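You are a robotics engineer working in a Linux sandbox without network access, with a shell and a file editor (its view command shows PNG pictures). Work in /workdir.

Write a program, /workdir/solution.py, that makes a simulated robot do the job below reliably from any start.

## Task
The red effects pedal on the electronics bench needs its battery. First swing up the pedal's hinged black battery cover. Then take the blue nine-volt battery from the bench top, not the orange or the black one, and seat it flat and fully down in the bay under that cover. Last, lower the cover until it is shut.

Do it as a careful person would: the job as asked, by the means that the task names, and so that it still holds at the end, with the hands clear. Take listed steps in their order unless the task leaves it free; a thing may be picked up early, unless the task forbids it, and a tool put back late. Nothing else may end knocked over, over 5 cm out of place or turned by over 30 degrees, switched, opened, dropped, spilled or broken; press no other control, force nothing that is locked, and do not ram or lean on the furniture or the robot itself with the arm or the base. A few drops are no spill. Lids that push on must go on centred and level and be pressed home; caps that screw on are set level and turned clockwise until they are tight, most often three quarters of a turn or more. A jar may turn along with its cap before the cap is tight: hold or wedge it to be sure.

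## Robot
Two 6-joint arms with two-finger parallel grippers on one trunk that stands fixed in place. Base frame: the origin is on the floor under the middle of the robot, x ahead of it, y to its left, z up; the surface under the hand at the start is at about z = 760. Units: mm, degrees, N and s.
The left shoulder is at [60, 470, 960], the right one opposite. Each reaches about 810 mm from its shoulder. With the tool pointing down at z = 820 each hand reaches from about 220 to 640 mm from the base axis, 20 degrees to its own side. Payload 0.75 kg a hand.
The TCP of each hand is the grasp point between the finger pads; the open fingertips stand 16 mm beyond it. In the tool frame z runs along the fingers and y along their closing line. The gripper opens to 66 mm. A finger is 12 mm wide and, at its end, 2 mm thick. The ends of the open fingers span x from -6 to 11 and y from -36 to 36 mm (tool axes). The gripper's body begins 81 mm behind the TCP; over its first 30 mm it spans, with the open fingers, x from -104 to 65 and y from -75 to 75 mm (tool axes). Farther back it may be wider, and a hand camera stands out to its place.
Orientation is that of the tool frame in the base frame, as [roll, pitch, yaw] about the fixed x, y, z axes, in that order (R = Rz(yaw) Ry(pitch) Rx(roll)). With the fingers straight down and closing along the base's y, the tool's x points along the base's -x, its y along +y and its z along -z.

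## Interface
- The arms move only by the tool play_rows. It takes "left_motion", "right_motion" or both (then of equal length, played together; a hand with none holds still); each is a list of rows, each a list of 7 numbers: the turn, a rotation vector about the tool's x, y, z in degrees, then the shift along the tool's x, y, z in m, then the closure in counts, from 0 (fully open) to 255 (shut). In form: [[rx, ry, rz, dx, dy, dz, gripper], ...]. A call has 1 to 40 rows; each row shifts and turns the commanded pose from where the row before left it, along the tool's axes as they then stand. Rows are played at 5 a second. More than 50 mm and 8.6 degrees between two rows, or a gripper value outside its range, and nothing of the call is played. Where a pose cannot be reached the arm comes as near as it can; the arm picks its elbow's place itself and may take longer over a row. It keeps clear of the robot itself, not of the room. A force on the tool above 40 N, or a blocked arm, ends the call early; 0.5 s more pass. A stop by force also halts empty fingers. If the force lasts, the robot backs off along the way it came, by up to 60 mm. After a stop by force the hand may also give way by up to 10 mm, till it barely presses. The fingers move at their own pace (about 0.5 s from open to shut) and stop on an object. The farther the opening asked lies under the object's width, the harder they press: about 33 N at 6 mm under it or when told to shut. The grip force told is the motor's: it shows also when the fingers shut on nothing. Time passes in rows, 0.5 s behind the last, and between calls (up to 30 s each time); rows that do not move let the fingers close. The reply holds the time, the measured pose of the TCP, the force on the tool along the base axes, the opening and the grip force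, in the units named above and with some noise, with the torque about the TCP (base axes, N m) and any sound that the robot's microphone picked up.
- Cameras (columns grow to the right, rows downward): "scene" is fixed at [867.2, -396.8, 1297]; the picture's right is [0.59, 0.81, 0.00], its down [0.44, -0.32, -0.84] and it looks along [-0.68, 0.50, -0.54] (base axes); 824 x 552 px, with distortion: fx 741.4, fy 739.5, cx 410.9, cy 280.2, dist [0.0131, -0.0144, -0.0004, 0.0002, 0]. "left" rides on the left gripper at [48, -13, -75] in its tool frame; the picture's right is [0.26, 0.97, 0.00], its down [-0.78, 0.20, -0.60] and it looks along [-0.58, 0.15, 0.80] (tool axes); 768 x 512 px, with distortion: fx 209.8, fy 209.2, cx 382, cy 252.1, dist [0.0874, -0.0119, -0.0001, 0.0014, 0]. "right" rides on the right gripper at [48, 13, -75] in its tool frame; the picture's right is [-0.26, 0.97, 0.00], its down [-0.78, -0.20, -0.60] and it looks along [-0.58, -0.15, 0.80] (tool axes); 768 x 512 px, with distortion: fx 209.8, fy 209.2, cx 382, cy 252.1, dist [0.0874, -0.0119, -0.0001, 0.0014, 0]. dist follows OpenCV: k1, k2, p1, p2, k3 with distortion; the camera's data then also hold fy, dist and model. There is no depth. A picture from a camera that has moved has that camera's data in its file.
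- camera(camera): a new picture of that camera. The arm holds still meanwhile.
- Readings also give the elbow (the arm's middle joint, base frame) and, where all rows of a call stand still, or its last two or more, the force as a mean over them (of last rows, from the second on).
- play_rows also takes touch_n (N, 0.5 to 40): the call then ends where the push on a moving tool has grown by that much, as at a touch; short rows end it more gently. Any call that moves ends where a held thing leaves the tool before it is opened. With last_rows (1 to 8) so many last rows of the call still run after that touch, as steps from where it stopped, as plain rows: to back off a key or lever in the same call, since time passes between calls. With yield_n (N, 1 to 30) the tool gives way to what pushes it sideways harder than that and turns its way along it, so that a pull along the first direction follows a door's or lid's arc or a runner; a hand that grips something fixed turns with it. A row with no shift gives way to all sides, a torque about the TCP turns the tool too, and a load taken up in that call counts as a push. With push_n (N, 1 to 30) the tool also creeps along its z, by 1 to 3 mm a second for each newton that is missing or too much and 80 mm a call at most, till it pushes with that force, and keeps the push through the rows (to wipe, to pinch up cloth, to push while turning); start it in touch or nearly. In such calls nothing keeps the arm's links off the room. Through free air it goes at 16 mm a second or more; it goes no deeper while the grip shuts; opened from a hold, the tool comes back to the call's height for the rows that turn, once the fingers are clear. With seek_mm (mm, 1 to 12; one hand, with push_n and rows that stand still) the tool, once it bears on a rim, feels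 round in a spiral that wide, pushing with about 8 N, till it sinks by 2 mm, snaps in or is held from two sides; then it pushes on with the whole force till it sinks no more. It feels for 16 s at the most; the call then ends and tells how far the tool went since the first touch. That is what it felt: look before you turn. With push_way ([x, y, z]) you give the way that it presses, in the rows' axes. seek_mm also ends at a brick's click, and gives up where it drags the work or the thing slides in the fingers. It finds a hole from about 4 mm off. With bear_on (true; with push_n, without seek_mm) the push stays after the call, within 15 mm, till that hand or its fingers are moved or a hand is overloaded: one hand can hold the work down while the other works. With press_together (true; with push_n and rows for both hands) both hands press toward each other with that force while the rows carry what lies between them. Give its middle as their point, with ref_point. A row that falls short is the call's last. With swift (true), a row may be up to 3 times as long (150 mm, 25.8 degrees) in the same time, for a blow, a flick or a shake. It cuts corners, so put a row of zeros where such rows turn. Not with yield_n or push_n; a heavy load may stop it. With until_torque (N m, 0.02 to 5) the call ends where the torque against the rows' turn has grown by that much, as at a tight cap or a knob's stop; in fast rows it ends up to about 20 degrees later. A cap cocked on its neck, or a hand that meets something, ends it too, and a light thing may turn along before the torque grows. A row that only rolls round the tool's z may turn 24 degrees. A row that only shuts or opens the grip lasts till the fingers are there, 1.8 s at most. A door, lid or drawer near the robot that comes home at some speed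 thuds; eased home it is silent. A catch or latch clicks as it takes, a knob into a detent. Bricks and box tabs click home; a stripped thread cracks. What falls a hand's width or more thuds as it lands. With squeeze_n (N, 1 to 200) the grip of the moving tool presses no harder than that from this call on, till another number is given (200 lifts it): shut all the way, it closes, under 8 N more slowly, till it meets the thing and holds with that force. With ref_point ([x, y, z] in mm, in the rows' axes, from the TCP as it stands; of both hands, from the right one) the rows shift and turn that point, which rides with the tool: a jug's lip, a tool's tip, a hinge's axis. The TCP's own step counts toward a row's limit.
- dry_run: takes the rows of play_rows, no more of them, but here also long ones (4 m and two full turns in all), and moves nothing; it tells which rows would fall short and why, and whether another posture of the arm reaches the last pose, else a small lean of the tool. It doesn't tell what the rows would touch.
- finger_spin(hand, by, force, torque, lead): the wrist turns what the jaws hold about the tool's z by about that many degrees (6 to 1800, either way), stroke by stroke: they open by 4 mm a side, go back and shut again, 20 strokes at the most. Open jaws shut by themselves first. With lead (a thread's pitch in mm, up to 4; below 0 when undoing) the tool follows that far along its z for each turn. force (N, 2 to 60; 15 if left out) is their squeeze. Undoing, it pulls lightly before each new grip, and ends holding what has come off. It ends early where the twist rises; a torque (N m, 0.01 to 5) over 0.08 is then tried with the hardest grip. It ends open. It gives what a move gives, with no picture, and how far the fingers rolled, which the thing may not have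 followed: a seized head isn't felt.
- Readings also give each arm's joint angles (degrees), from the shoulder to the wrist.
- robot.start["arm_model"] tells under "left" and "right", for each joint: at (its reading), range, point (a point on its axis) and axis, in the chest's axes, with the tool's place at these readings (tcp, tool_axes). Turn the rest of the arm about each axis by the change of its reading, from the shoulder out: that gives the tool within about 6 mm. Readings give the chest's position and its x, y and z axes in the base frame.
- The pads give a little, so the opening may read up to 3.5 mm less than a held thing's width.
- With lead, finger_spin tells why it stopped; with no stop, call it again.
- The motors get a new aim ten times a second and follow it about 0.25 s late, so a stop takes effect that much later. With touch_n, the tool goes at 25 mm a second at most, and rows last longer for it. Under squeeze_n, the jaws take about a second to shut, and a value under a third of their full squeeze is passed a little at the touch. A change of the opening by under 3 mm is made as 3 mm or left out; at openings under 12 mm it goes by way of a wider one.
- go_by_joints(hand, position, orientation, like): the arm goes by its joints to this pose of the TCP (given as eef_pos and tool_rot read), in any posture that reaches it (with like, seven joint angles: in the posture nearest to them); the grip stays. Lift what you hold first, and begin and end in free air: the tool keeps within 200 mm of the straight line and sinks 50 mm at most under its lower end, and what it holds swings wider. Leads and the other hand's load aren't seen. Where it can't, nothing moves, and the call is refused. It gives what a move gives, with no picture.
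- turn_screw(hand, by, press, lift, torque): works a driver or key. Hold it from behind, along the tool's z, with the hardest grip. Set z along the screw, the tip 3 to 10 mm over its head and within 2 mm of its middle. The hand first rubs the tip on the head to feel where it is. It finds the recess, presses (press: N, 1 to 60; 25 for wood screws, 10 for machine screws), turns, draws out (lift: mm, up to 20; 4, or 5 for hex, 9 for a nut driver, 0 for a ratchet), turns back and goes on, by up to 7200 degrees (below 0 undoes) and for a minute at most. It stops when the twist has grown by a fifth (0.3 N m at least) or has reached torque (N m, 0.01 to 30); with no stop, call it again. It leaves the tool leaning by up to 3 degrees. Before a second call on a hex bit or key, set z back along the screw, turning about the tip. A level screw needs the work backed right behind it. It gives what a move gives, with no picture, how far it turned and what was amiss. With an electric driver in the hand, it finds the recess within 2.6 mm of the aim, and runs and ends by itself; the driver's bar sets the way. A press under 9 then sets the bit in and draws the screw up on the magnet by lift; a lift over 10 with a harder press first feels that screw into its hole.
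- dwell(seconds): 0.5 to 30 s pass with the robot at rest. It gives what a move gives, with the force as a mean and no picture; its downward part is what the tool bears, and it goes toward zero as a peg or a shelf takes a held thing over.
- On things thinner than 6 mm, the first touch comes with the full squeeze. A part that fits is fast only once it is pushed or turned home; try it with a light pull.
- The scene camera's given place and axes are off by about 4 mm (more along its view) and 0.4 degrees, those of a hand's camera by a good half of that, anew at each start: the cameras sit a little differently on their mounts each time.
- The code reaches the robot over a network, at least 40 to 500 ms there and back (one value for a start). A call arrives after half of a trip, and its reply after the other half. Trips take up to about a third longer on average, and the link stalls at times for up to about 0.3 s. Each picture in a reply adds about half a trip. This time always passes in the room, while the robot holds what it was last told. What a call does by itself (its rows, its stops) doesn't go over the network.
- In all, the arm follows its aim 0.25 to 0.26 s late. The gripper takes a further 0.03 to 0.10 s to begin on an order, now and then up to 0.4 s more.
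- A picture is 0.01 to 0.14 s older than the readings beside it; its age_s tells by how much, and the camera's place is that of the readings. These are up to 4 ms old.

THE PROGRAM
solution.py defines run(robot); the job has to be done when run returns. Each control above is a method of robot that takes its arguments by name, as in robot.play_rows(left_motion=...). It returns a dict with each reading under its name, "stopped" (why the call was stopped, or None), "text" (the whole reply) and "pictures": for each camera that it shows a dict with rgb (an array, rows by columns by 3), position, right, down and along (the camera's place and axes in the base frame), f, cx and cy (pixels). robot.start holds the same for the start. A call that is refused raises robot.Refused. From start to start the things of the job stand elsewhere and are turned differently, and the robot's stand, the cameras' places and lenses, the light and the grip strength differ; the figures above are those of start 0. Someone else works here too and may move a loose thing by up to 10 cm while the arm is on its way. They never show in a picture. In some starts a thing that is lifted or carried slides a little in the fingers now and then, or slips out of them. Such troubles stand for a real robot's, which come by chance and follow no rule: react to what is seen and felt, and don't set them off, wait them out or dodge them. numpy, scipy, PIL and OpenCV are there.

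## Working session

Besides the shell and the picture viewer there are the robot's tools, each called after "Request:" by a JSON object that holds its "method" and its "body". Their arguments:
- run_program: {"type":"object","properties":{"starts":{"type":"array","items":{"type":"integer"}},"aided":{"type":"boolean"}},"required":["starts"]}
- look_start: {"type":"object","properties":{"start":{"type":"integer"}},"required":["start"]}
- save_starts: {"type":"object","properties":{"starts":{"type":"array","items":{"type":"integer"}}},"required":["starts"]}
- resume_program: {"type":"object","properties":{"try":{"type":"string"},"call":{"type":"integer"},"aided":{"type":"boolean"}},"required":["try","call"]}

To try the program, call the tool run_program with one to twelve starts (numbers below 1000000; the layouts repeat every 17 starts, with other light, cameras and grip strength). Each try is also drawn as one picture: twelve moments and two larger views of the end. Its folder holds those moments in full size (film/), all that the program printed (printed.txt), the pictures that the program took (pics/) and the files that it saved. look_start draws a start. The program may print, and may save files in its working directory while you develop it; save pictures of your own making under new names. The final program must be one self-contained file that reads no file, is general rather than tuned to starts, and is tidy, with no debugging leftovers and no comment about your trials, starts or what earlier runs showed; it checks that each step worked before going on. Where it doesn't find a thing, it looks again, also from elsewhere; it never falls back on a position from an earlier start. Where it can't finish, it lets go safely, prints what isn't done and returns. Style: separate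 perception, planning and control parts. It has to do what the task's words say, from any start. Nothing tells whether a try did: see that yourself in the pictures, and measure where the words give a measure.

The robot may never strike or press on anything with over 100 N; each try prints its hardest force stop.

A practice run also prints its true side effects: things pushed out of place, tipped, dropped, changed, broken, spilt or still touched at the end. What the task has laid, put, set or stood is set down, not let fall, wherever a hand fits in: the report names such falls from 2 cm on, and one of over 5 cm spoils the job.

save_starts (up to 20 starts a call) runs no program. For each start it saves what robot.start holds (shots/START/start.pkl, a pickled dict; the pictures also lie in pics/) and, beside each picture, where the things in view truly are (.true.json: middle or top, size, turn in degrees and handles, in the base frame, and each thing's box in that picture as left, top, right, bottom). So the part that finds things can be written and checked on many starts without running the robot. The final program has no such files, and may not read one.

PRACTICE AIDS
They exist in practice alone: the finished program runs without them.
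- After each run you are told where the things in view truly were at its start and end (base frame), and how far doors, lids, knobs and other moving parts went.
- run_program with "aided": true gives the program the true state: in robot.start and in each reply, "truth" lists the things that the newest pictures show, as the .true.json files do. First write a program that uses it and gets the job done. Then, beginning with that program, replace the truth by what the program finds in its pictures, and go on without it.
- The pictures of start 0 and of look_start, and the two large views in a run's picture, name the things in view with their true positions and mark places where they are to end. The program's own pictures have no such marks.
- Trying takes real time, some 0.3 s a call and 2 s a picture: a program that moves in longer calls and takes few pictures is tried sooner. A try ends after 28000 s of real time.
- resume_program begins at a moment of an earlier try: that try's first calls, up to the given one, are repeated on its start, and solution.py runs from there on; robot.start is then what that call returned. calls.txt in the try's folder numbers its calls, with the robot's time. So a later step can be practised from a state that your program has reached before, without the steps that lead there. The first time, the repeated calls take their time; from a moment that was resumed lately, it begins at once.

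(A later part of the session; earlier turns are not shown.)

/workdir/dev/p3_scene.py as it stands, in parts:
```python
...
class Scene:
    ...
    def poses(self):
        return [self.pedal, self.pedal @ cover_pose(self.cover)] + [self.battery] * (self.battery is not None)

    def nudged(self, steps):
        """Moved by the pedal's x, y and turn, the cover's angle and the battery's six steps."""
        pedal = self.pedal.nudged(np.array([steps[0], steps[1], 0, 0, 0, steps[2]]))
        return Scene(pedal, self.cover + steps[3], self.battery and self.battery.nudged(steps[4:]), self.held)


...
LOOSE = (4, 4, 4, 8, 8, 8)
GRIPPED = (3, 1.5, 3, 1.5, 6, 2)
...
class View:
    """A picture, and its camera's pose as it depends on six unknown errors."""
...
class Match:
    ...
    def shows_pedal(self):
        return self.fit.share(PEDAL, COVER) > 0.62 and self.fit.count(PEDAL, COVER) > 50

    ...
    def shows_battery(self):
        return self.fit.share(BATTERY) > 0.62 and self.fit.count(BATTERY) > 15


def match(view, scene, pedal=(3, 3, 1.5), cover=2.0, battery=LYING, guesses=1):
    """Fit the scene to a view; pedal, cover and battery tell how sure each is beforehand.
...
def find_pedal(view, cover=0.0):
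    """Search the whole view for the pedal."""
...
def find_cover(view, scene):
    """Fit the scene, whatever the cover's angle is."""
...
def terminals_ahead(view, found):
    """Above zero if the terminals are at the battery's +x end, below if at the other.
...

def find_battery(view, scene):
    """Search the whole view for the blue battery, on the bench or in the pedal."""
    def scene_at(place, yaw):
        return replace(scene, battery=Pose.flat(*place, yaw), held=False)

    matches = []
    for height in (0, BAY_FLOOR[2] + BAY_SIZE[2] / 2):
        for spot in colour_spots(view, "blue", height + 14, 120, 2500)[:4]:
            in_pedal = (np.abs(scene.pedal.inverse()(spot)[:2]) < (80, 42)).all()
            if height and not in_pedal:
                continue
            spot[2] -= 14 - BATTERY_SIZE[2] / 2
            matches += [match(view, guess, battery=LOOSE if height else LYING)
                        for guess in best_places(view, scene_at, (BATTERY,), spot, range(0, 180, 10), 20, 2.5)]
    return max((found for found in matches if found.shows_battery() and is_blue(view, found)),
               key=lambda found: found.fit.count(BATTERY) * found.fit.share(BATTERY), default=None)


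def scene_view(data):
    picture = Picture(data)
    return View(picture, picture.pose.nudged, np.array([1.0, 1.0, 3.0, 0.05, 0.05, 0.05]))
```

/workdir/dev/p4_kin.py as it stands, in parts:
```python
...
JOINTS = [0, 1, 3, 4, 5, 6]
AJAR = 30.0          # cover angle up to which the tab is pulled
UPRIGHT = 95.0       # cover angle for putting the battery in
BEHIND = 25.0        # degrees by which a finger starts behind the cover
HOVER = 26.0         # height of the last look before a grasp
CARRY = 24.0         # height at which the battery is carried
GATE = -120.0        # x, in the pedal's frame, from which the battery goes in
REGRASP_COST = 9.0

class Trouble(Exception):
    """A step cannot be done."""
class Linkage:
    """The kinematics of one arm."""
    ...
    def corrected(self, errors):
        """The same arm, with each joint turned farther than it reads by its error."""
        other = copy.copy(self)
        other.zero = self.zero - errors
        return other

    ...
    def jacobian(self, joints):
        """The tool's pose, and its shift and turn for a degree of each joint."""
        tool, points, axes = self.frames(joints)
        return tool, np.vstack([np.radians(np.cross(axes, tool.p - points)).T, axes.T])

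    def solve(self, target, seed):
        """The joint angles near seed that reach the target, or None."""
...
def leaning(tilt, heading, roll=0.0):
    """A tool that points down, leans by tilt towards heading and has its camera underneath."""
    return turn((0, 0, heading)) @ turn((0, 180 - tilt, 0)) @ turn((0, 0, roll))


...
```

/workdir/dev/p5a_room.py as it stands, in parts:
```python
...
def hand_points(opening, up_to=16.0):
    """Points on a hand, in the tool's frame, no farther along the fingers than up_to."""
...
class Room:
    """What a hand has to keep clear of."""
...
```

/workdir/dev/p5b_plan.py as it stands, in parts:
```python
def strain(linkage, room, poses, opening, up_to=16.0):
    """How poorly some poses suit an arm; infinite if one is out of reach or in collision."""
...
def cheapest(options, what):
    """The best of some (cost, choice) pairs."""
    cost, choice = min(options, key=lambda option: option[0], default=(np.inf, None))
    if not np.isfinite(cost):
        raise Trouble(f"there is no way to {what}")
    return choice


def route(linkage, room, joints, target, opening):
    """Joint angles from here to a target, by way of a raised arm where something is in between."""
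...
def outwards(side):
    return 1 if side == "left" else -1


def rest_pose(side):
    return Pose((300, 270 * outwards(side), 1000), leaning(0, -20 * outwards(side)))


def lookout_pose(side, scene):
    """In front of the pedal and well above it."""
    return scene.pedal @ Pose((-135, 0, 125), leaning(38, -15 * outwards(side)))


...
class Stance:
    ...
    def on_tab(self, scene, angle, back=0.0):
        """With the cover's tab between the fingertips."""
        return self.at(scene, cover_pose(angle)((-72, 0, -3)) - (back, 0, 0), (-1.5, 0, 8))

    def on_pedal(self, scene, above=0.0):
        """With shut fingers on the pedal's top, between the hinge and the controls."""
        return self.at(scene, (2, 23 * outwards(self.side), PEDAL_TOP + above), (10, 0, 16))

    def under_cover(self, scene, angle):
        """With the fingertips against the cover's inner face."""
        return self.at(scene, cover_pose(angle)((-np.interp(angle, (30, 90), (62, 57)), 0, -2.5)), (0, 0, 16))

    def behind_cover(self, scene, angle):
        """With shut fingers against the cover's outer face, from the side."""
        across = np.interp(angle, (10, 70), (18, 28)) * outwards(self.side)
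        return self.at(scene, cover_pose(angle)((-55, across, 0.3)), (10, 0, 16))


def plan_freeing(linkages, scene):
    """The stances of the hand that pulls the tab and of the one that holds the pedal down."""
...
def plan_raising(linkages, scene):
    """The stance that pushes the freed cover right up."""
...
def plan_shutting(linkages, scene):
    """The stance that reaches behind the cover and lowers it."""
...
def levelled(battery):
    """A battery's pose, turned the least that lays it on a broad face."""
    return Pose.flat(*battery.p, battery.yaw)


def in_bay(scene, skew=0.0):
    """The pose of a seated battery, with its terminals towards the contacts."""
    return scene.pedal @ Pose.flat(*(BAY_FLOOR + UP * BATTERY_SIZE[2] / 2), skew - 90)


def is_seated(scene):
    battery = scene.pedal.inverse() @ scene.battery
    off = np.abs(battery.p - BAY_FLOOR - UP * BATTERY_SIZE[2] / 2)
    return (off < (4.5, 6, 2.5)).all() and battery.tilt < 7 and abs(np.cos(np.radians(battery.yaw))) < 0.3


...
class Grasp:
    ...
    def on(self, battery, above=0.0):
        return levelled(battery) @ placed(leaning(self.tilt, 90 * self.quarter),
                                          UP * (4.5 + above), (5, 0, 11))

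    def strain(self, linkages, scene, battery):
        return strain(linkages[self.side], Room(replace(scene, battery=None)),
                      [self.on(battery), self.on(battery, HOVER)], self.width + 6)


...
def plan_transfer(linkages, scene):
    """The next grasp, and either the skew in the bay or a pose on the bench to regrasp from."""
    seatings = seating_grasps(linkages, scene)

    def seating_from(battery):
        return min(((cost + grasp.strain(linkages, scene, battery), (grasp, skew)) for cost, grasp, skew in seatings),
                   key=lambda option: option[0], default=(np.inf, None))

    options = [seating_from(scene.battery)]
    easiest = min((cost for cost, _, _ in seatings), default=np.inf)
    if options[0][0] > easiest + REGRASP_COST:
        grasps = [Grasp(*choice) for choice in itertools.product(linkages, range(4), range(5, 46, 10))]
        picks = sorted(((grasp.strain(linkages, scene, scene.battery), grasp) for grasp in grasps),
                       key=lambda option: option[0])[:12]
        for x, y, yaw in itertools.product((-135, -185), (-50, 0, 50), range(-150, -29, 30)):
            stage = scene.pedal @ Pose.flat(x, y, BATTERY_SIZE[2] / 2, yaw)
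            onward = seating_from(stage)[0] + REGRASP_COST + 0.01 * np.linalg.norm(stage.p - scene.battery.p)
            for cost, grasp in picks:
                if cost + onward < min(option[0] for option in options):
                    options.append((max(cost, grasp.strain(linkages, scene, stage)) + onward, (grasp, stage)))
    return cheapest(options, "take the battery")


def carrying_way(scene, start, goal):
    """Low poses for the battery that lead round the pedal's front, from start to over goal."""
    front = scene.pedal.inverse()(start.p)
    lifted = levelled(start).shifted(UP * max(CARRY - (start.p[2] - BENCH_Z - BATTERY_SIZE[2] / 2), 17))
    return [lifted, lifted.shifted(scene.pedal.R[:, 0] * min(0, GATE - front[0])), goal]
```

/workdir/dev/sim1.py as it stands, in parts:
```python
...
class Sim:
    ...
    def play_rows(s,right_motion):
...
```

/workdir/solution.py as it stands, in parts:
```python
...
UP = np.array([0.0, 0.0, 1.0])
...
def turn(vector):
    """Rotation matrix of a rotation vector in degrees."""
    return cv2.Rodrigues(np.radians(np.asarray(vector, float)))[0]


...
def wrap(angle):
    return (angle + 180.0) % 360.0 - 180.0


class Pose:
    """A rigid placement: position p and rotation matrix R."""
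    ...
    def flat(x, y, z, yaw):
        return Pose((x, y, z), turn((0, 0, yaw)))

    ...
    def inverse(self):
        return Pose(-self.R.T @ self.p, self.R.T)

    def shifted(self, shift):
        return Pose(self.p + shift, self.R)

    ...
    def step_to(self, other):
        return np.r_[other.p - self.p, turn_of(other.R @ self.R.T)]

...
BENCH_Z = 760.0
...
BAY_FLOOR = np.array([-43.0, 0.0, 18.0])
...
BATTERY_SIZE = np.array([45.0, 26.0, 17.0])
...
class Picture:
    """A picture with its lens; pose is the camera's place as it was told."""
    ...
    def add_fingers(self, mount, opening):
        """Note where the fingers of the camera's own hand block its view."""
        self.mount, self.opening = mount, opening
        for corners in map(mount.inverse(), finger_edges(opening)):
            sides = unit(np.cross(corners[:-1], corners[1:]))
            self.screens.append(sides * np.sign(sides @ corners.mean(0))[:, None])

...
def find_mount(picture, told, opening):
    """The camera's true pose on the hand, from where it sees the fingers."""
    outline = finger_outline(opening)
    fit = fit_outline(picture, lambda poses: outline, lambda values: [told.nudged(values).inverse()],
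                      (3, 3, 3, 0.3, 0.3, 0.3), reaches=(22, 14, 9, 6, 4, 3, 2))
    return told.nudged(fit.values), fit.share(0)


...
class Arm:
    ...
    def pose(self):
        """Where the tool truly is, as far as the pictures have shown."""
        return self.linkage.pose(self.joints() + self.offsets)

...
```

```bash
cd /workdir/dev; cat > p6_arm.py <<'E'
# ---------------------------------------------------------------------------
# Control
# ---------------------------------------------------------------------------

class Arm:
    """One arm with its camera, moved so that its joints' friction is made up for.

    A joint rests while its command is within a band around its angle, so each
    joint is commanded to the edge of that band in the way that it has to turn.
    The band's middle, the sag, is learnt from every free move.
    """

    BAND = np.array([0.15, 1.15, 0.4, 0.3, 0.22, 0.3])
    JITTER = np.array([0.07, 0.2, 0.25, 0.25, 0.22, 0.25])
    CARE = np.array([1.0, 1.0, 0.8, 0.5, 0.5, 0.5])
    STIFFNESS = np.array([2.4, 2.4, 2.4, 1.0, 1.0, 1.0])
    FIRST_DOUBT = np.array([1.0, 1.0, 1.3, 3.0, 2.0, 3.0])
    LATER_DOUBT = np.array([0.25, 0.3, 0.4, 0.6, 0.6, 0.6])

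    def __init__(self, robot, side, readings):
        self.robot, self.side, self.readings = robot, side, readings
        self.nominal = self.linkage = Linkage(robot.start, side)
        self.doubt = self.FIRST_DOUBT
        self.command = self.read_pose()
        self.closure = 0
        self.sag = np.array([0.0, -0.6, 0.1, -0.1, -0.1, 0.0])
        self.goal = self.joints()
        picture = Picture(robot.start["pictures"][side])
        self.mount, _ = find_mount(picture, self.read_pose().inverse() @ picture.pose, self.opening())

    def read(self, name):
        return self.readings[f"{self.side}_{name}"]

    def read_pose(self):
        return Pose(self.read("eef_pos"), Rotation.from_euler("xyz", self.read("tool_rot"), degrees=True).as_matrix())

    def opening(self):
        return float(self.read("opening"))

    def joints(self):
        """The joint angles as read, made finer with the tool's reading."""
        coarse = np.array(self.read("joint angles"), float)[JOINTS]
        tool, slopes = self.nominal.jacobian(coarse)
        weight = np.array([1, 1, 1, 0.7, 0.7, 0.7])
        slopes = slopes * weight[:, None]
        return coarse + np.linalg.solve(slopes.T @ slopes + 0.2 * np.eye(6),
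                                        slopes.T @ (tool.step_to(self.read_pose()) * weight))

    def pose(self):
        """Where the tool truly is, as far as the pictures have shown."""
        return self.linkage.pose(self.joints())

    def points(self):
        return self.pose()(hand_points(round(self.opening())))

    def view(self):
        self.readings.update(self.robot.dwell(seconds=0.5))
        picture = Picture(self.robot.camera(camera=self.side)["pictures"][self.side])
        picture.add_fingers(self.mount, self.opening())
        joints, linkage = self.joints(), self.linkage
        return View(picture, lambda errors: linkage.pose(joints + errors) @ self.mount, self.doubt)

    def correct(self, errors):
        """Take in the joints' errors that a picture has shown."""
        self.linkage, self.doubt = self.linkage.corrected(errors), self.LATER_DOUBT

    def lead(self):
        joints = self.joints()
        commanded = self.nominal.solve(self.command, joints)
        return np.zeros(6) if commanded is None else commanded - joints

    def play(self, commands):
        """Play commanded joint angles as rows; False if the robot stopped early."""
        rows, pose = [], self.command
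        for joints in commands:
            change = pose.step_to(self.nominal.pose(np.clip(joints, self.nominal.low + 0.2, self.nominal.high - 0.2)))
            count = int(max(np.linalg.norm(change[:3]) / 48, np.linalg.norm(change[3:]) / 8.3)) + 1
            for _ in range(count):
                shift, spin = pose.R.T @ change[:3] / count, pose.R.T @ change[3:] / count
                rows.append([*spin.tolist(), *(shift / 1000).tolist(), self.closure])
                pose = pose.nudged(change / count)
        return self.send(rows, pose)

    def send(self, rows, end):
        for first in range(0, len(rows), 40):
            self.readings.update(self.robot.play_rows(**{f"{self.side}_motion": rows[first:first + 40]}))
            if self.readings["stopped"]:
                self.command = self.read_pose()
                return False
        self.command = end
        return True

    def grip(self, opening):
        """Open or shut the fingers; returns the opening that they reach."""
        closure = int(np.clip(255 * (1 - opening / 66), 0, 255))
        if closure != self.closure:
            self.closure = closure
            self.send([[0, 0, 0, 0, 0, 0, closure]] * 3, self.command)
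        return self.opening()

    def follow(self, path, free=True):
        """Follow joint angles; free tells that nothing is touched at the end."""
        before = last = self.joints()
        way, commands = np.zeros(6), []
        driven = np.ptp(np.vstack([before, *path]), axis=0) > self.JITTER / 2
        for index, joints in enumerate(path):
            coming = path[min(index + 1, len(path) - 1)] - last
            way = np.where(np.abs(coming) > 0.02, np.sign(coming), way) * driven
            commands.append(joints + self.sag + way * self.BAND)
            last = joints
        self.goal = last
        done = self.play(commands + commands[-1:])
        if done and free:
            self.learn(way, before)
        return done

    def learn(self, way, before):
        """Correct the sag of the joints that were driven, by how they came to rest."""
        seen = self.lead() - way * self.BAND - self.sag
        moved = (self.joints() - before) * way > self.JITTER / 2
        self.sag = self.sag + np.where(moved, 0.4 * np.clip(seen, -1, 1), 0.3 * way * self.JITTER)

    def miss(self):
        return self.pose().step_to(self.linkage.pose(self.goal))

    def settle(self, tolerance=1.0, tries=10):
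        """Close in on the goal, driving as few and as steady joints as will do."""
        for _ in range(tries):
            miss, joints = self.miss() * self.CARE, self.joints()
            if np.linalg.norm(miss) < tolerance:
                return True
            slopes = self.linkage.jacobian(joints)[1] * self.CARE[:, None]
            risk = 0.35 * (np.linalg.norm(slopes, axis=0) * self.JITTER) ** 2
            options = []
            for chosen in np.array(list(itertools.product((0, 1), repeat=6)))[1:]:
                change = np.linalg.lstsq(slopes * chosen, miss, rcond=None)[0] * chosen
                options.append((((slopes @ change - miss) ** 2).sum() + risk @ chosen, change))
            change = cheapest(options, "settle")
            if not self.play([joints + change + self.sag + np.sign(change) * self.BAND]):
                return False
            self.learn(np.sign(change), joints)
        return False

    def move(self, *targets, step=15.0, free=True):
        """Go along straight lines through true poses."""
        path = [self.joints()]
        for target in targets:
            leg = self.linkage.line(path[-1], target, step)
            if leg is None:
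                raise Trouble(f"the {self.side} arm cannot reach far enough")
            path += leg
        return self.follow(path[1:], free)

    def push(self, force):
        """Press with a force on what the fingers touch, as far as the shoulder's range allows."""
        joints = self.joints()
        lead = np.degrees(self.linkage.jacobian(joints)[1][:3].T) @ force / 1000 / self.STIFFNESS
        lead += np.clip(lead, -self.BAND, self.BAND)
        lead *= min(1.0, (self.nominal.high[1] - 0.3 - joints[1] - self.sag[1]) / max(lead[1], 1e-6))
        return self.play(np.linspace(joints + self.lead(), joints + self.sag + lead, 5)[1:])
E
python3 - <<'E'
s=open('/workdir/dev/p5b_plan.py').read()
a=s.index('def carrying_way')
s=s[:a]+'''def carrying_way(scene, side, grip, start, goal):
    """Tool poses that lift the battery, draw it clear of the pedal and bring it to a goal.

    grip is the battery's pose in the tool's frame. The hand turns by way of the
    heading that points away from its shoulder, which keeps the wrist in range.
    """
    lifted = levelled(start).shifted(UP * max(BENCH_Z + BATTERY_SIZE[2] / 2 + CARRY - start.p[2], 17))
    drawn = lifted.shifted(scene.pedal.R[:, 0] * min(0, GATE - scene.pedal.inverse()(start.p)[0]))
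    first, last = (wrap(Pose(R=pose.R @ grip.R.T @ leaning(0, 0).T).yaw + 50 * outwards(side)) for pose in (drawn, goal))
    swing = [Pose.flat(*(drawn.p + share * (goal.p - drawn.p)), drawn.yaw + share * (last - first))
             for share in (0.25, 0.5, 0.75)]
    return [pose @ grip.inverse() for pose in (lifted, drawn, *swing, goal)]
'''
s=s.replace('''                if cost + onward < min(option[0] for option in options):
                    options.append((max(cost, grasp.strain(linkages, scene, stage)) + onward, (grasp, stage)))''','''                cost += 0.01 * abs(wrap(stage.yaw - scene.battery.yaw))
                if cost + onward < min(option[0] for option in options):
                    options.append((max(cost, grasp.strain(linkages, scene, stage)) + onward, (grasp, stage)))''')
open('/workdir/dev/p5b_plan.py','w').write(s)
E
sed -i 's/REGRASP_COST = 9.0/REGRASP_COST = 7.0/' p4_kin.py
cat > p7_job.py <<'E'
class Job:
    """The steps of the job, each checked and tried again if it did not work."""

    def __init__(self, robot):
        readings = dict(robot.start)
        self.robot = robot
        self.arms = {side: Arm(robot, side, readings) for side in ("left", "right")}
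        self.scene = None

    def linkages(self):
        return {side: arm.linkage for side, arm in self.arms.items()}

    def other(self, arm):
        return next(other for other in self.arms.values() if other is not arm)

    # Moving in free air

    def travel(self, arm, target):
        room = Room(self.scene, self.other(arm).points())
        if not arm.follow(route(arm.linkage, room, arm.joints(), target, round(arm.opening()))):
            raise Trouble(f"the {arm.side} arm was stopped on its way")

    def rest(self, arm):
        if np.linalg.norm(arm.pose().p - rest_pose(arm.side).p) > 50:
            self.travel(arm, rest_pose(arm.side))

    def use(self, side):
        """One arm, with the other out of its way."""
        self.rest(self.other(self.arms[side]))
        return self.arms[side]

    # Looking

    def take_in(self, arm, found):
        """Believe what a match shows, and keep the old belief about the rest."""
        if found.shows_pedal():
            arm.correct(found.errors)
            self.scene = replace(self.scene, pedal=found.scene.pedal, cover=found.scene.cover)
        if found.shows_battery():
            battery = found.scene.battery
            if not (found.shows_pedal() or self.scene.held):
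                battery = arm.pose() @ arm.linkage.pose(arm.joints() + found.errors).inverse() @ battery
            self.scene = replace(self.scene, battery=battery)
        return found

    def look(self, arm, **doubts):
        return self.take_in(arm, match(arm.view(), self.scene, guesses=8, **doubts))

    def survey(self):
        """Find the pedal and the battery with the scene camera."""
        view = scene_view(self.robot.start["pictures"]["scene"])
        found = find_pedal(view)
        if found is None:
            raise Trouble("the pedal is not to be seen")
        self.scene = found.scene
        found = find_battery(view, self.scene)
        if found:
            self.scene = replace(self.scene, battery=facing_terminals(view, found))

    def inspect(self, arm):
        """Look at the pedal and its cover from the front."""
        self.travel(arm, lookout_pose(arm.side, self.scene))
        arm.grip(66)
        view = arm.view()
        found = find_cover(view, self.scene)
        if not found.shows_pedal():
            found = find_pedal(view, self.scene.cover) or found
        if not self.take_in(arm, found).shows_pedal():
            raise Trouble("the pedal is not to be seen")

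    # Opening the cover

    def hold_down(self, hold):
        arm = self.arms[hold.side]
        arm.grip(66)
        self.travel(arm, hold.on_pedal(self.scene, 45) @ Pose((0, 0, -35)))
        self.look(arm)
        arm.grip(0)
        arm.move(hold.on_pedal(self.scene, 12))
        arm.settle(2.0)
        arm.move(hold.on_pedal(self.scene, -3), step=5, free=False)
        arm.push(-22 * UP)

    def free_catch(self):
        pull, hold = plan_freeing(self.linkages(), self.scene)
        opener, holder = self.arms[pull.side], self.arms[hold.side]
        for arm in (holder, opener):
            self.inspect(self.use(arm.side))
        opener.grip(48)
        self.travel(opener, pull.on_tab(self.scene, 0, back=35).shifted(10 * UP))
        self.hold_down(hold)
        self.look(opener)
        opener.move(pull.on_tab(self.scene, 0, back=16))
        opener.settle(1.5)
        self.look(opener)
        opener.move(pull.on_tab(self.scene, 0), step=4)
        opener.settle(1.5)
        if abs(opener.grip(0) - 28) < 3:
            start = opener.pose().p[2]
            for force in np.arange(1.5, 18, 1.5):
                if not opener.push(force * UP) or opener.pose().p[2] > start + 4:
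                    break
            self.look(opener, cover=6.0)
            opener.move(*(pull.on_tab(self.scene, angle) for angle in np.linspace(self.scene.cover, AJAR, 4)[1:]),
                        step=4, free=False)
            opener.push(0 * UP)
        opener.grip(48)
        opener.move(opener.pose() @ Pose((0, 0, -35)))
        holder.move(hold.on_pedal(self.scene, 30), hold.on_pedal(self.scene, 45) @ Pose((0, 0, -35)))
        self.inspect(self.use(opener.side))

    def raise_cover(self):
        stance = plan_raising(self.linkages(), self.scene)
        arm = self.use(stance.side)
        arm.grip(0)
        first = stance.under_cover(self.scene, max(self.scene.cover - 10, 18))
        self.travel(arm, first.shifted(-45 * self.scene.pedal.R[:, 0]))
        arm.move(first, *(stance.under_cover(self.scene, angle) for angle in np.linspace(self.scene.cover, UPRIGHT - 8, 7)),
                 step=5, free=False)
        self.scene = replace(self.scene, cover=UPRIGHT - 8)
        self.look(arm, cover=6.0)
        arm.move(stance.under_cover(self.scene, UPRIGHT), step=3, free=False)
        arm.move(arm.pose() @ Pose((0, 0, -35)))
        self.scene = replace(self.scene, cover=UPRIGHT)
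        self.inspect(arm)

    def open_cover(self):
        for _ in range(6):
            if self.scene.cover > UPRIGHT - 5:
                return
            if self.scene.cover < 18:
                self.free_catch()
            else:
                self.raise_cover()
        raise Trouble("the cover does not open")

    # Putting the battery in

    def pick(self, grasp):
        """Take the battery; False if it is not where it was believed or is not held."""
        arm = self.use(grasp.side)
        planned = self.scene.battery
        arm.grip(66)
        self.travel(arm, grasp.on(planned, 65))
        self.look(arm)
        arm.grip(grasp.opening)
        arm.move(grasp.on(self.scene.battery, HOVER))
        arm.settle(1.5)
        self.look(arm)
        arm.move(grasp.on(self.scene.battery), step=5)
        arm.settle(1.5)
        if abs(arm.grip(0) - grasp.width) > 5:
            return False
        self.scene = replace(self.scene, battery=arm.pose().inverse() @ levelled(self.scene.battery), held=True)
        return True

    def carry(self, arm, goal):
        grip = self.scene.battery
        arm.move(*carrying_way(self.scene, arm.side, grip, arm.pose() @ grip, goal), step=10)
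        self.look(arm, battery=GRIPPED)

    def bring(self, arm, goal, **options):
        return arm.move(goal @ self.scene.battery.inverse(), **options)

    def let_go(self, arm, gap):
        battery = arm.pose() @ self.scene.battery
        arm.push(0 * UP)
        arm.grip(arm.opening() + gap)
        self.scene = replace(self.scene, battery=battery, held=False)
        arm.move(arm.pose().shifted(28 * UP), step=7)
        arm.grip(66)

    def stage(self, arm, goal):
        self.carry(arm, goal.shifted(CARRY * UP))
        self.bring(arm, goal.shifted(-2 * UP), step=5, free=False)
        self.let_go(arm, 14)

    def insert(self, arm, skew):
        gate = self.scene.pedal.R[:, 0] * (GATE - BAY_FLOOR[0])
        self.carry(arm, in_bay(self.scene, skew).shifted(gate + 20 * UP))
        self.bring(arm, in_bay(self.scene, skew).shifted(19 * UP), step=8)
        arm.settle(1.5)
        self.look(arm, battery=GRIPPED)
        self.bring(arm, in_bay(self.scene, skew).shifted(14 * UP), step=4)
        arm.settle(1.0)
        self.bring(arm, in_bay(self.scene, skew).shifted(-2 * UP), step=4, free=False)
        self.let_go(arm, 8)
        self.inspect(arm)
        self.look(arm, battery=LOOSE)

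    def seat_battery(self):
        for _ in range(3):
            if is_seated(self.scene):
                return
            grasp, onward = plan_transfer(self.linkages(), self.scene)
            if self.pick(grasp):
                step = self.stage if isinstance(onward, Pose) else self.insert
                step(self.arms[grasp.side], onward)
        if not is_seated(self.scene):
            raise Trouble("the battery is not seated")

    # Shutting the cover

    def shut_cover(self):
        stance = plan_shutting(self.linkages(), self.scene)
        arm = self.use(stance.side)
        arm.grip(66)
        self.travel(arm, stance.behind_cover(self.scene, self.scene.cover + BEHIND) @ Pose((0, 0, -70)))
        self.look(arm)
        arm.grip(0)
        start = self.scene.cover + BEHIND
        arm.move(stance.behind_cover(self.scene, start), step=8)
        arm.move(*(stance.behind_cover(self.scene, angle) for angle in np.linspace(start, 12, 10)), step=5, free=False)
        arm.move(stance.behind_cover(self.scene, -3), step=2, free=False)
        for force in (4, 8, 12, 16):
            arm.push(-force * UP)
        self.scene = replace(self.scene, cover=0.0)
        arm.move(stance.behind_cover(self.scene, 0).shifted(40 * UP))
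        self.inspect(arm)


def run(robot):
    job = Job(robot)
    try:
        job.survey()
        job.open_cover()
        job.seat_battery()
        job.shut_cover()
    except Trouble as trouble:
        print(f"Not done: {trouble}.")
    for arm in job.arms.values():
        job.rest(arm)
E
python3 - <<'E'
s=open('/workdir/dev/p3_scene.py').read()
s=s.replace('''def find_battery(''','''def facing_terminals(view, found):
    """The matched battery's pose, turned so that its x points to the terminals."""
    reverse = terminals_ahead(view, found) < -0.12
    return found.scene.battery @ Pose.flat(0, 0, 0, 180 * reverse)


def find_battery(''')
open('/workdir/dev/p3_scene.py','w').write(s)
E
cat > x1.py <<'E'


# ---- development tracing (not part of the final program)
import pickle as _pk
np.set_printoptions(suppress=True,linewidth=250,precision=1)
_L=[]; _T={}; _N=[0]; _out=open('trace.txt','w')
def _p(*a): print(f'[{_N[0]}]',*a,file=_out,flush=True)
class _Robot:
    def __init__(s,r): s._r=r; s.start=r.start
    def __getattr__(s,n):
        f=getattr(s._r,n)
        def g(**k):
            r=f(**k); _N[0]+=1
            if r.get('truth'): _T['now']=r['truth']
            extra=[l for l in r['text'].split('\n') if not l.startswith(('time','left_','right_','chest','left joints','right joints')) and l.strip() and n!='camera']
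            if r.get('stopped') or extra: _p('  !!',n,r.get('stopped'),str(extra)[:300])
            return r
        return g
def _truth():
    T=_T.get('now') or []; o={}
    for t in T:
        if t['name']=='overdrive pedal': o['P']=t
        if t['name']=='overdrive battery cover': o['C']=t['now']
    return o,[t for t in T if t['name']=='nine-volt battery']
def _wrap(cls,name,after):
    f=getattr(cls,name)
    def g(s,*a,**k):
        n=_N[0]; r=f(s,*a,**k); after(s,a,k,r,_N[0]-n); return r
    setattr(cls,name,g)
def _enter(name):
    f=getattr(Job,name)
    def g(s,*a,**k):
        _p('==',name,*[x.side if isinstance(x,Arm) else (x.p,round(x.yaw)) if isinstance(x,Pose) else x for x in a],'t',s.arms['left'].readings['time']); return f(s,*a,**k)
    setattr(Job,name,g)
_wrap(Arm,'follow',lambda s,a,k,r,n:(_p(' go',s.side[0],len(a[0]),'at',s.pose().p-(0,0,760),'miss',s.miss(),'' if k.get('free',(a+(True,))[1]) else 'touch'),_L.append(dict(kind='go',side=s.side,q=s.joints(),lead=s.lead(),sag=s.sag,goal=s.goal,F=s.read('contact_force'),T=s.read('wrist_torque')))))
_wrap(Arm,'settle',lambda s,a,k,r,n:_p(' settle',s.side[0],n,r,s.miss()))
_wrap(Arm,'grip',lambda s,a,k,r,n:n and _p(' grip',s.side[0],round(a[0]),r))
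_wrap(Arm,'push',lambda s,a,k,r,n:(_p(' push',s.side[0],a[0],'at',s.pose().p-(0,0,760),'F',s.read('contact_force'),'lead',s.lead(),'q2',round(s.joints()[1],1),'open',s.opening(),'other z',[round(v[2]-760,1) for n,v in s.readings.items() if n.endswith('eef_pos') and not n.startswith(s.side)]),_L.append(dict(kind='push',side=s.side,q=s.joints(),lead=s.lead(),sag=s.sag,F=s.read('contact_force'),T=s.read('wrist_torque')))))
_view=Arm.view
def _v(s):
    v=_view(s); _L.append(dict(kind='view',n=_N[0],side=s.side,q=s.joints(),zero=s.linkage.zero,doubt=s.doubt,mount=(s.mount.p,s.mount.R),opening=s.opening(),truth=_T.get('now'),scene=_flat(_J[0].scene))); return v
Arm.view=_v
def _flat(S): return S and dict(pedal=(S.pedal.p,S.pedal.R),cover=S.cover,battery=S.battery and (S.battery.p,S.battery.R),held=S.held)
def _took(s,a,k,r,n):
    arm,f=a[0],r; S=s.scene; o,bs=_truth(); P=S.pedal
    line=[' LOOK',arm.side[0],'ped %.2f/%d cov %.2f/%d bat %.2f/%d'%(f.fit.share(0),f.fit.count(0),f.fit.share(1),f.fit.count(1),f.fit.share(2),f.fit.count(2)),'err',f.errors,'P',P.p[:2],round(P.yaw,1),'cover',round(f.scene.cover,1)]
    if S.battery:
        B=P.inverse()@(arm.pose()@S.battery if S.held else S.battery); line+=['B',B.p,round(B.yaw),round(B.tilt)]
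        if S.held: line+=['grip',S.battery.p]
    if 'P' in o:
        TP=Pose.flat(*o['P']['centre'][:2],760,o['P']['yaw']+90); line+=['|| P',o['P']['centre'][:2],o['P']['yaw']+90,o['P']['tilt'],'cover',o.get('C')]
        if bs and S.battery:
            b=min(bs,key=lambda t:np.linalg.norm(TP.inverse()(t['centre'])-B.p)); line+=['B',TP.inverse()(b['centre']),round(wrap(b['yaw']-TP.yaw)),b['tilt']]
    _p(*line)
_wrap(Job,'take_in',_took)
for _n in [n for n in vars(Job) if n in ('free_catch','hold_down','raise_cover','pick','stage','insert','shut_cover','let_go','search','lower_cover','recover','find_battery','seek_battery','seek_pedal','put_down','tip_over','pull_tab')]: _enter(_n)
_J=[]; _init=Job.__init__
def _i(s,r): _J.append(s); _init(s,r)
Job.__init__=_i
_run=run
def run(robot):
    try: _run(_Robot(robot))
    finally: _pk.dump(dict(log=_L,start={k:v for k,v in robot.start.items() if k!='pictures'}),open('log.pkl','wb')); _out.close()
E
cat > build.sh <<'E'
#!/bin/sh
cd /workdir/dev
python3 - "$@" <<'P'
import sys
parts=['p0_head','p1_model','p2_see','p3_scene','p4_kin','p5a_room','p5b_plan','p6_arm','p7_job']
s='\n\n\n'.join(open(p+'.py').read().strip('\n') for p in parts)+'\n'
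open('lib.py','w').write(s)
for x in sys.argv[1:]: s+=open(x+'.py').read()
open('../solution.py','w').write(s)
compile(s,'solution.py','exec'); print(len(s.split('\n')),'lines')
P
E
chmod +x build.sh; ./build.sh x1
```

```text
1463 lines
```

Request:
{"method": "run_program", "body": {"starts": [13], "aided": true}}

```text
start 13: the program ran to its end; ended at 614 s after 256 calls; force stops 1, the hardest at 40 N; side effects: drive pedal was pushed out of place; picture: runs/011_start13/film.png
truly, at the start (base frame, mm): overdrive battery cover middle [521.0, -50.0, 802.0], turned to -0.0 degrees (shut 0.0, open 100.0); nine-volt battery middle [454.0, 26.0, 768.0], turned -29.0 degrees; overdrive battery bay top [527.0, -50.0, 778.0], turned -90.0 degrees; pick punch lever middle [555.0, -320.0, 903.0], turned to -0.0 degrees (shut 0.0, open 50.0); battery tester load button middle [514.0, 160.0, 792.0], slid to -0.0 (shut 0.0, open 3.0); celluloid strip middle [570.0, -185.0, 762.0], turned -84.0 degrees; celluloid strip middle [570.0, -185.0, 761.0], turned -90.0 degrees; battery tester middle [550.0, 160.0, 779.0], turned -90.0 degrees; overdrive footswitch middle [584.0, -50.0, 810.0], slid to -0.0 (shut 0.0, open 3.0); overdrive level knob middle [616.0, -72.0, 813.0], turned to 135.0 degrees (shut 0.0, open 270.0); overdrive pedal middle [570.0, -50.0, 782.0], turned -90.0 degrees; nine-volt battery middle [585.0, 60.0, 768.0], turned -82.0 degrees; overdrive drive knob middle [616.0, -28.0, 813.0], turned to 67.5 degrees (shut 0.0, open 270.0); second red patch lead plug middle [510.0, 293.0, 766.0], turned -179.0 degrees; metronome pendulum middle [544.0, -502.0, 884.0], turned to 0.0 degrees (shut -30.0, open 30.0); metronome tempo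 weight middle [541.0, -501.0, 873.0], slid to -0.0 (shut 0.0, open 80.0)
truly, at the end (base frame, mm): overdrive battery cover middle [574.0, -59.0, 802.0], turned to -0.0 degrees (shut 0.0, open 100.0); nine-volt battery middle [454.0, 26.0, 768.0], turned -29.0 degrees; overdrive battery bay top [580.0, -60.0, 778.0], turned -91.0 degrees; pick punch lever middle [555.0, -320.0, 903.0], turned to -0.0 degrees (shut 0.0, open 50.0); second red patch lead plug middle [510.0, 293.0, 766.0], turned -179.0 degrees; battery tester load button middle [514.0, 160.0, 792.0], slid to -0.0 (shut 0.0, open 3.0); metronome pendulum middle [544.0, -502.0, 884.0], turned to 0.0 degrees (shut -30.0, open 30.0); celluloid strip middle [570.0, -185.0, 762.0], turned -84.0 degrees; celluloid strip middle [570.0, -185.0, 761.0], turned -90.0 degrees; battery tester middle [550.0, 160.0, 779.0], turned -90.0 degrees; second blue patch lead plug middle [580.0, 283.0, 766.0], turned -179.0 degrees; metronome middle [583.0, -509.0, 865.0], turned -100.0 degrees; red patch lead middle [530.0, 460.0, 764.0]; blue patch lead middle [600.0, 450.0, 764.0]; overdrive footswitch middle [637.0, -61.0, 810.0], slid to -0.0 (shut 0.0, open 3.0); nine-volt battery middle [585.0, 60.0, 768.0], turned -82.0 degrees
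truly, parts that move: overdrive battery cover turns from 0 (shut) to 100 (open) degrees: -0 at the start, -0 to -0 on the way, -0 at the end; pick punch lever turns from 0 (shut) to 50 (open) degrees: -0 at the start, -0 to -0 on the way, -0 at the end; battery tester load button slides from 0 (shut) to 3 (open) mm: -0 at the start, -0 to -0 on the way, -0 at the end; overdrive footswitch slides from 0 (shut) to 3 (open) mm: -0 at the start, -0 to -0 on the way, -0 at the end; overdrive level knob turns from 0 (shut) to 270 (open) degrees: 135 at the start, 135 to 135 on the way, 135 at the end; overdrive drive knob turns from 0 (shut) to 270 (open) degrees: 67.5 at the start, 67.5 to 67.5 on the way, 67.5 at the end; metronome pendulum turns from -30 (shut) to 30 (open) degrees: 0 at the start, 0 to 0 on the way, 0 at the end; metronome tempo weight slides from 0 (shut) to 80 (open) mm: -0 at the start, -0 to -0 on the way, -0 at the end
Not done: the cover does not open.
```

```bash
cd /workdir/runs/011_start13; ls; head -75 trace.txt | cut -c1-260
```

```text
calls.txt
film
film.png
log.pkl
pics
printed.txt
solution.py
trace.txt
[0] == free_catch t 0.0
[1]  go r 6 at [ 298.3 -271.1  243.3] miss [ 1.7  1.1 -3.3 -0.5  0.8 -0.2] 
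[2]  go l 9 at [432.1 -59.3 127.2] miss [-0.1  0.5 -2.2  0.   0.2 -0.1] 
[4]  LOOK l ped 0.98/128 cov 1.00/93 bat 0.00/0 err [ 1.  -0.1 -0.  -1.4 -1.6 -0.3] P [575.1 -50.1] 0.1 cover 0.1 B [-125.5   68.5    8.5] -30 0 || P [570.0, -50.0] 0.0 0 cover -0.0 B [-116.   76.    8.] -29 0
[5]  go l 15 at [298.4 270.7 243.1] miss [ 1.6 -0.7 -3.1  0.9  0.6 -0. ] 
[6]  go r 13 at [441.6 -50.7 123.4] miss [-1.5  0.5  1.6  0.5  0.1  0.1] 
[8]  LOOK r ped 0.97/143 cov 1.00/91 bat 0.00/0 err [ 0.1  0.1  0.   2.1  2.1 -5.2] P [549.4 -25.9] 4.4 cover -0.4 B [-96.1  51.7   8.5] -35 0 || P [570.0, -50.0] 0.0 0 cover -0.0 B [-116.   76.    8.] -29 0
[9]  grip r 48 47.9
[10]  go r 10 at [426.1 -36.2  52.9] miss [-2.1  0.7  1.7 -0.   0.1  0.2] 
[10] == hold_down Stance(side='left', tilt=50, heading=-70) t 34.3
[11]  go l 22 at [534.5  27.6 126.2] miss [ 1.6 -0.7  3.3  0.1 -0.5  0.3] 
[13]  LOOK l ped 0.25/22 cov 0.11/9 bat 0.00/0 err [-0.1  0.4  0.6 -0.2  0.2  0.2] P [549.4 -25.9] 4.4 cover -1.1 B [-96.1  51.7   8.5] -35 0 || P [570.0, -50.0] 0.0 0 cover -0.0 B [-116.   76.    8.] -29 0
[14]  grip l 0 0.0
[15]  go l 4 at [546.4   1.3  71.4] miss [ 0.8  1.2  2.6 -0.1 -0.1  0.2] 
[16]  settle l 1 True [-0.1  0.9 -0.1  1.  -0.3  0.7]
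[17]  go l 4 at [546.4   1.9  55.8] miss [ 0.8  0.6  3.2 -0.1 -0.1  0.2] touch
[18]  push l [ -0.  -0. -22.] at [534.   10.9  19.9] F [9.6, -5.4, 27.0] lead [-0.1  4.8  2.4 -1.2  0.8 -0.4] q2 55.3 open 0.0 other z [54.1]
[20]  LOOK r ped 0.71/92 cov 0.90/38 bat 0.17/11 err [ 0.1 -0.4 -0.3 -0.7  0.4  0.2] P [551.8 -26.3] 4.9 cover 0.2 B [-98.1  53.1   8.5] -35 0 || P [570.0, -50.0] 0.0 0 cover -0.0 B [-116.   76.    8.] -29 0
[21]  go r 2 at [445.  -35.9  43.8] miss [ 0.5  0.5  0.8  0.2 -0.2  0. ] 
[21]  settle r 0 True [ 0.5  0.5  0.8  0.2 -0.2  0. ]
[23]  LOOK r ped 0.69/92 cov 0.90/38 bat 0.16/10 err [ 0.   0.1  0.1 -0.  -0.2  0.2] P [551.9 -26.8] 4.4 cover 0.3 B [-98.5  52.9   8.5] -35 0 || P [570.0, -50.0] 0.0 0 cover -0.0 B [-116.   76.    8.] -29 0
[24]  go r 5 at [460.3 -34.3  42.1] miss [ 1.2  0.4  2.5  0.2 -0.2 -0.2] 
[25]  settle r 1 True [ 0.3 -0.6  0.7  0.2  0.5  0. ]
[26]  grip r 0 28.3
[27]  push r [0.  0.  1.5] at [461.2 -32.9  45.5] F [-1.9, -1.7, -2.3] lead [ 0.  -1.2 -0.3 -0.4 -0.3  0.2] q2 46.7 open 28.3 other z [18.7]
[28]  push r [0. 0. 3.] at [462.6 -32.4  47.8] F [-1.0, -0.4, -8.0] lead [ 0.  -1.9 -0.7 -0.  -0.1 -0.2] q2 46.6 open 28.3 other z [18.7]
[29]  push r [0.  0.  4.5] at [465.6 -30.1  52.8] F [2.0, 0.8, -11.8] lead [ 0.  -2.7 -0.3 -0.5 -0.2  0.4] q2 46.6 open 28.3 other z [18.7]
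[31]  LOOK r ped 0.33/45 cov 0.62/20 bat 0.11/5 err [0.  0.2 0.3 0.4 0.  0.2] P [551.9 -26.8] 4.4 cover 5.4 B [-98.5  52.9   8.5] -35 0 || P [576.0, -47.0] -1.0 4 cover 0.0 B [-123.3   70.9    8. ] -28 0
[32]  go r 10 at [467.  -34.6  70.3] miss [ 2.6  1.4 10.7  0.6 -0.8  0.2] touch
[33]  push r [0. 0. 0.] at [467.4 -34.5  71.1] F [-0.5, 0.9, -0.3] lead [ 0.  -0.5  0.1 -0.1 -0.2 -0.1] q2 44.2 open 28.3 other z [18.8]
[34]  grip r 48 48.2
[35]  go r 3 at [444.  -36.7  94.9] miss [-1.3  0.7  0.7  0.1  0.2  0.5] 
[36]  go l 9 at [537.7  27.9 123. ] miss [ 0.9 -1.9  6.4 -0.7 -0.1  0.4] 
[37]  go l 22 at [299.9 271.3 245. ] miss [ 0.1 -1.3 -5.   0.3  1.  -0.2] 
[38]  go r 7 at [415.9 -37.2 126. ] miss [ 1.4 -0.1 -1.  -0.1  0.3  0.1] 
[39]  grip r 66 66.1
[41]  LOOK r ped 0.99/167 cov 1.00/93 bat 0.08/5 err [ 0.1  0.3  0.4  0.6  0.1 -0. ] P [554.5 -27.6] 3.8 cover -0.5 B [-101.7   52.7    8.5] -34 0 || P [576.0, -53.0] -1.0 0 cover -0.0 B [-123.4   76.9    8. ] -28 0
[41] == free_catch t 99.4
[42]  go r 13 at [ 297.9 -270.2  244.6] miss [ 2.1  0.2 -4.6 -1.2  0.7 -0.3] 
[43]  go l 14 at [420.3 -38.7 124.6] miss [-0.5  2.3  0.4  0.1  0.3 -0.1] 
[44]  grip l 66 65.8
[46]  LOOK l ped 0.99/172 cov 1.00/82 bat 0.00/0 err [-0.   0.   0.  -0.1 -0.1  0.1] P [582.2 -53.3] -0.6 cover 0.1 B [-133.4   70.1    8.5] -30 0 || P [576.0, -53.0] -1.0 0 cover -0.0 B [-123.4   76.9    8. ] -28 0
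[47]  go l 14 at [297.5 270.4 242.2] miss [ 2.5 -0.4 -2.2  0.7  0.5  0.1] 
[48]  go r 13 at [447.9 -53.2 122.2] miss [-0.7  1.4  2.8  0.6 -0.2  0. ] 
[50]  LOOK r ped 0.98/142 cov 1.00/96 bat 0.00/0 err [ 0.  -0.1 -0.   0.   0.2 -0.1] P [554.3 -30.7] 3.7 cover -0.4 B [-101.3   55.7    8.5] -34 0 || P [576.0, -53.0] -1.0 0 cover -0.0 B [-123.4   76.9    8. ] -28 0
[51]  grip r 48 47.9
[52]  go r 9 at [431.1 -37.4  54. ] miss [-2.2 -1.4  0.6 -0.1  0.6  0.1] 
[52] == hold_down Stance(side='left', tilt=50, heading=-80) t 134.7
[53]  go l 24 at [546.6  24.8 124.9] miss [ 0.5 -0.7  4.6 -0.3 -0.4  0.1] 
[55]  LOOK l ped 0.23/22 cov 0.15/13 bat 0.00/0 err [0.1 0.4 0.5 0.  0.3 0.3] P [554.3 -30.7] 3.7 cover -0.4 B [-101.3   55.7    8.5] -34 0 || P [576.0, -53.0] -1.0 0 cover -0.0 B [-123.4   76.9    8. ] -28 0
[56]  grip l 0 0.0
[57]  go l 4 at [553.9  -2.6  71.6] miss [-0.4  0.6  2.4  0.2 -0.4 -0.1] 
[58]  settle l 1 True [-0.6  0.3  0.2  1.1 -0.3  0.7]
[59]  go l 3 at [552.1  -0.8  55.1] miss [ 1.4 -1.1  3.9 -0.4 -0.5  0.1] touch
[60]  push l [ -0.  -0. -22.] at [541.3   8.4  19.1] F [17.4, -15.1, 23.6] lead [ 0.   5.   2.1 -2.7  1.1  0.8] q2 60.2 open 0.0 other z [52.1]
[62]  LOOK r ped 0.69/85 cov 0.89/39 bat 0.02/1 err [ 0.1 -0.3 -0.3 -0.4  0.2  0.3] P [556.9 -29.7] 4.2 cover 0.3 B [-103.5   55.6    8.5] -35 0 || P [576.0, -53.0] -1.0 0 cover -0.0 B [-123.4   76.9    8. ] -28 0
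[63]  go r 2 at [451.4 -37.   42.9] miss [-0.9 -0.5  1.7  0.   0.1  0.1] 
[64]  settle r 1 True [-0.6 -0.2  0.3  0.3  0.6  0.3]
[66]  LOOK r ped 0.71/96 cov 0.88/35 bat 0.13/8 err [ 0.   0.   0.1 -0.  -0.2  0.1] P [556.7 -30.2] 3.5 cover 0.4 B [-103.9   55.     8.5] -34 0 || P [576.0, -53.0] -1.0 0 cover -0.0 B [-123.4   76.9    8. ] -28 0
[67]  go r 4 at [465.  -33.8  44.5] miss [ 1.2 -1.9  0.1 -0.2 -0.  -0.2] 
[72]  settle r 5 True [ 1.1 -1.  -0.  -0.  -0.3 -0.1]
[73]  grip r 0 28.0
[74]  push r [0.  0.  1.5] at [465.3 -34.6  45.4] F [-0.8, 0.3, -2.6] lead [-0.1 -1.5 -0.2 -0.  -0.2 -0.2] q2 47.1 open 28.0 other z [19.7]
[75]  push r [0. 0. 3.] at [467.7 -33.3  49.9] F [-4.1, -6.9, -5.5] lead [-0.  -2.1 -0.1 -0.5 -0.4  0.2] q2 47.0 open 28.0 other z [19.7]
[77]  LOOK r ped 0.46/61 cov 0.62/20 bat 0.08/4 err [ 0.   0.2  0.1 -0.  -0.1 -0.1] P [556.7 -30.2] 3.5 cover 4.6 B [-103.9   55.     8.5] -34 0 || P [579.0, -52.0] -1.0 2 cover 0.0 B [-126.3   75.8    8. ] -28 0
[78]  go r 10 at [471.8 -36.9  69. ] miss [ 2.5  1.6 12.   0.6 -0.9  0.7] touch
[79]  push r [0. 0. 0.] at [471.9 -36.8  69. ] F [-0.6, -0.5, -2.7] lead [-0.1 -0.7  0.   0.3  0.  -0.2] q2 45.1 open 28.0 other z [19.7]
[80]  grip r 48 47.9
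[81]  go r 3 at [446.6 -38.8  91.7] miss [ 0.5  1.3  2.2 -0.3 -0.3  0.5] 
[82]  go l 9 at [547.4  26.  122. ] miss [ 2.3 -1.4  7.5 -0.3 -0.9  0.2] 
[83]  go l 24 at [299.5 272.4 244.8] miss [ 0.5 -2.4 -4.8  0.7  0.8 -0.2] 
[84]  go r 7 at [422.3 -38.7 126. ] miss [-0.4  0.2 -1.   0.1  0.2 -0.1] 
[85]  grip r 66 66.1
[87]  LOOK r ped 0.92/145 cov 0.56/49 bat 0.06/4 err [ 0.3  0.3  0.5  0.4  0.1 -0.1] P [563.  -29.6] 2.8 cover -6.1 B [-110.8   53.4    8.5] -33 0 || P [588.0, -56.0] -2.0 0 cover -0.0 B [-136.8   77.3    8. ] -27 0
[87] == free_catch t 205.0
```

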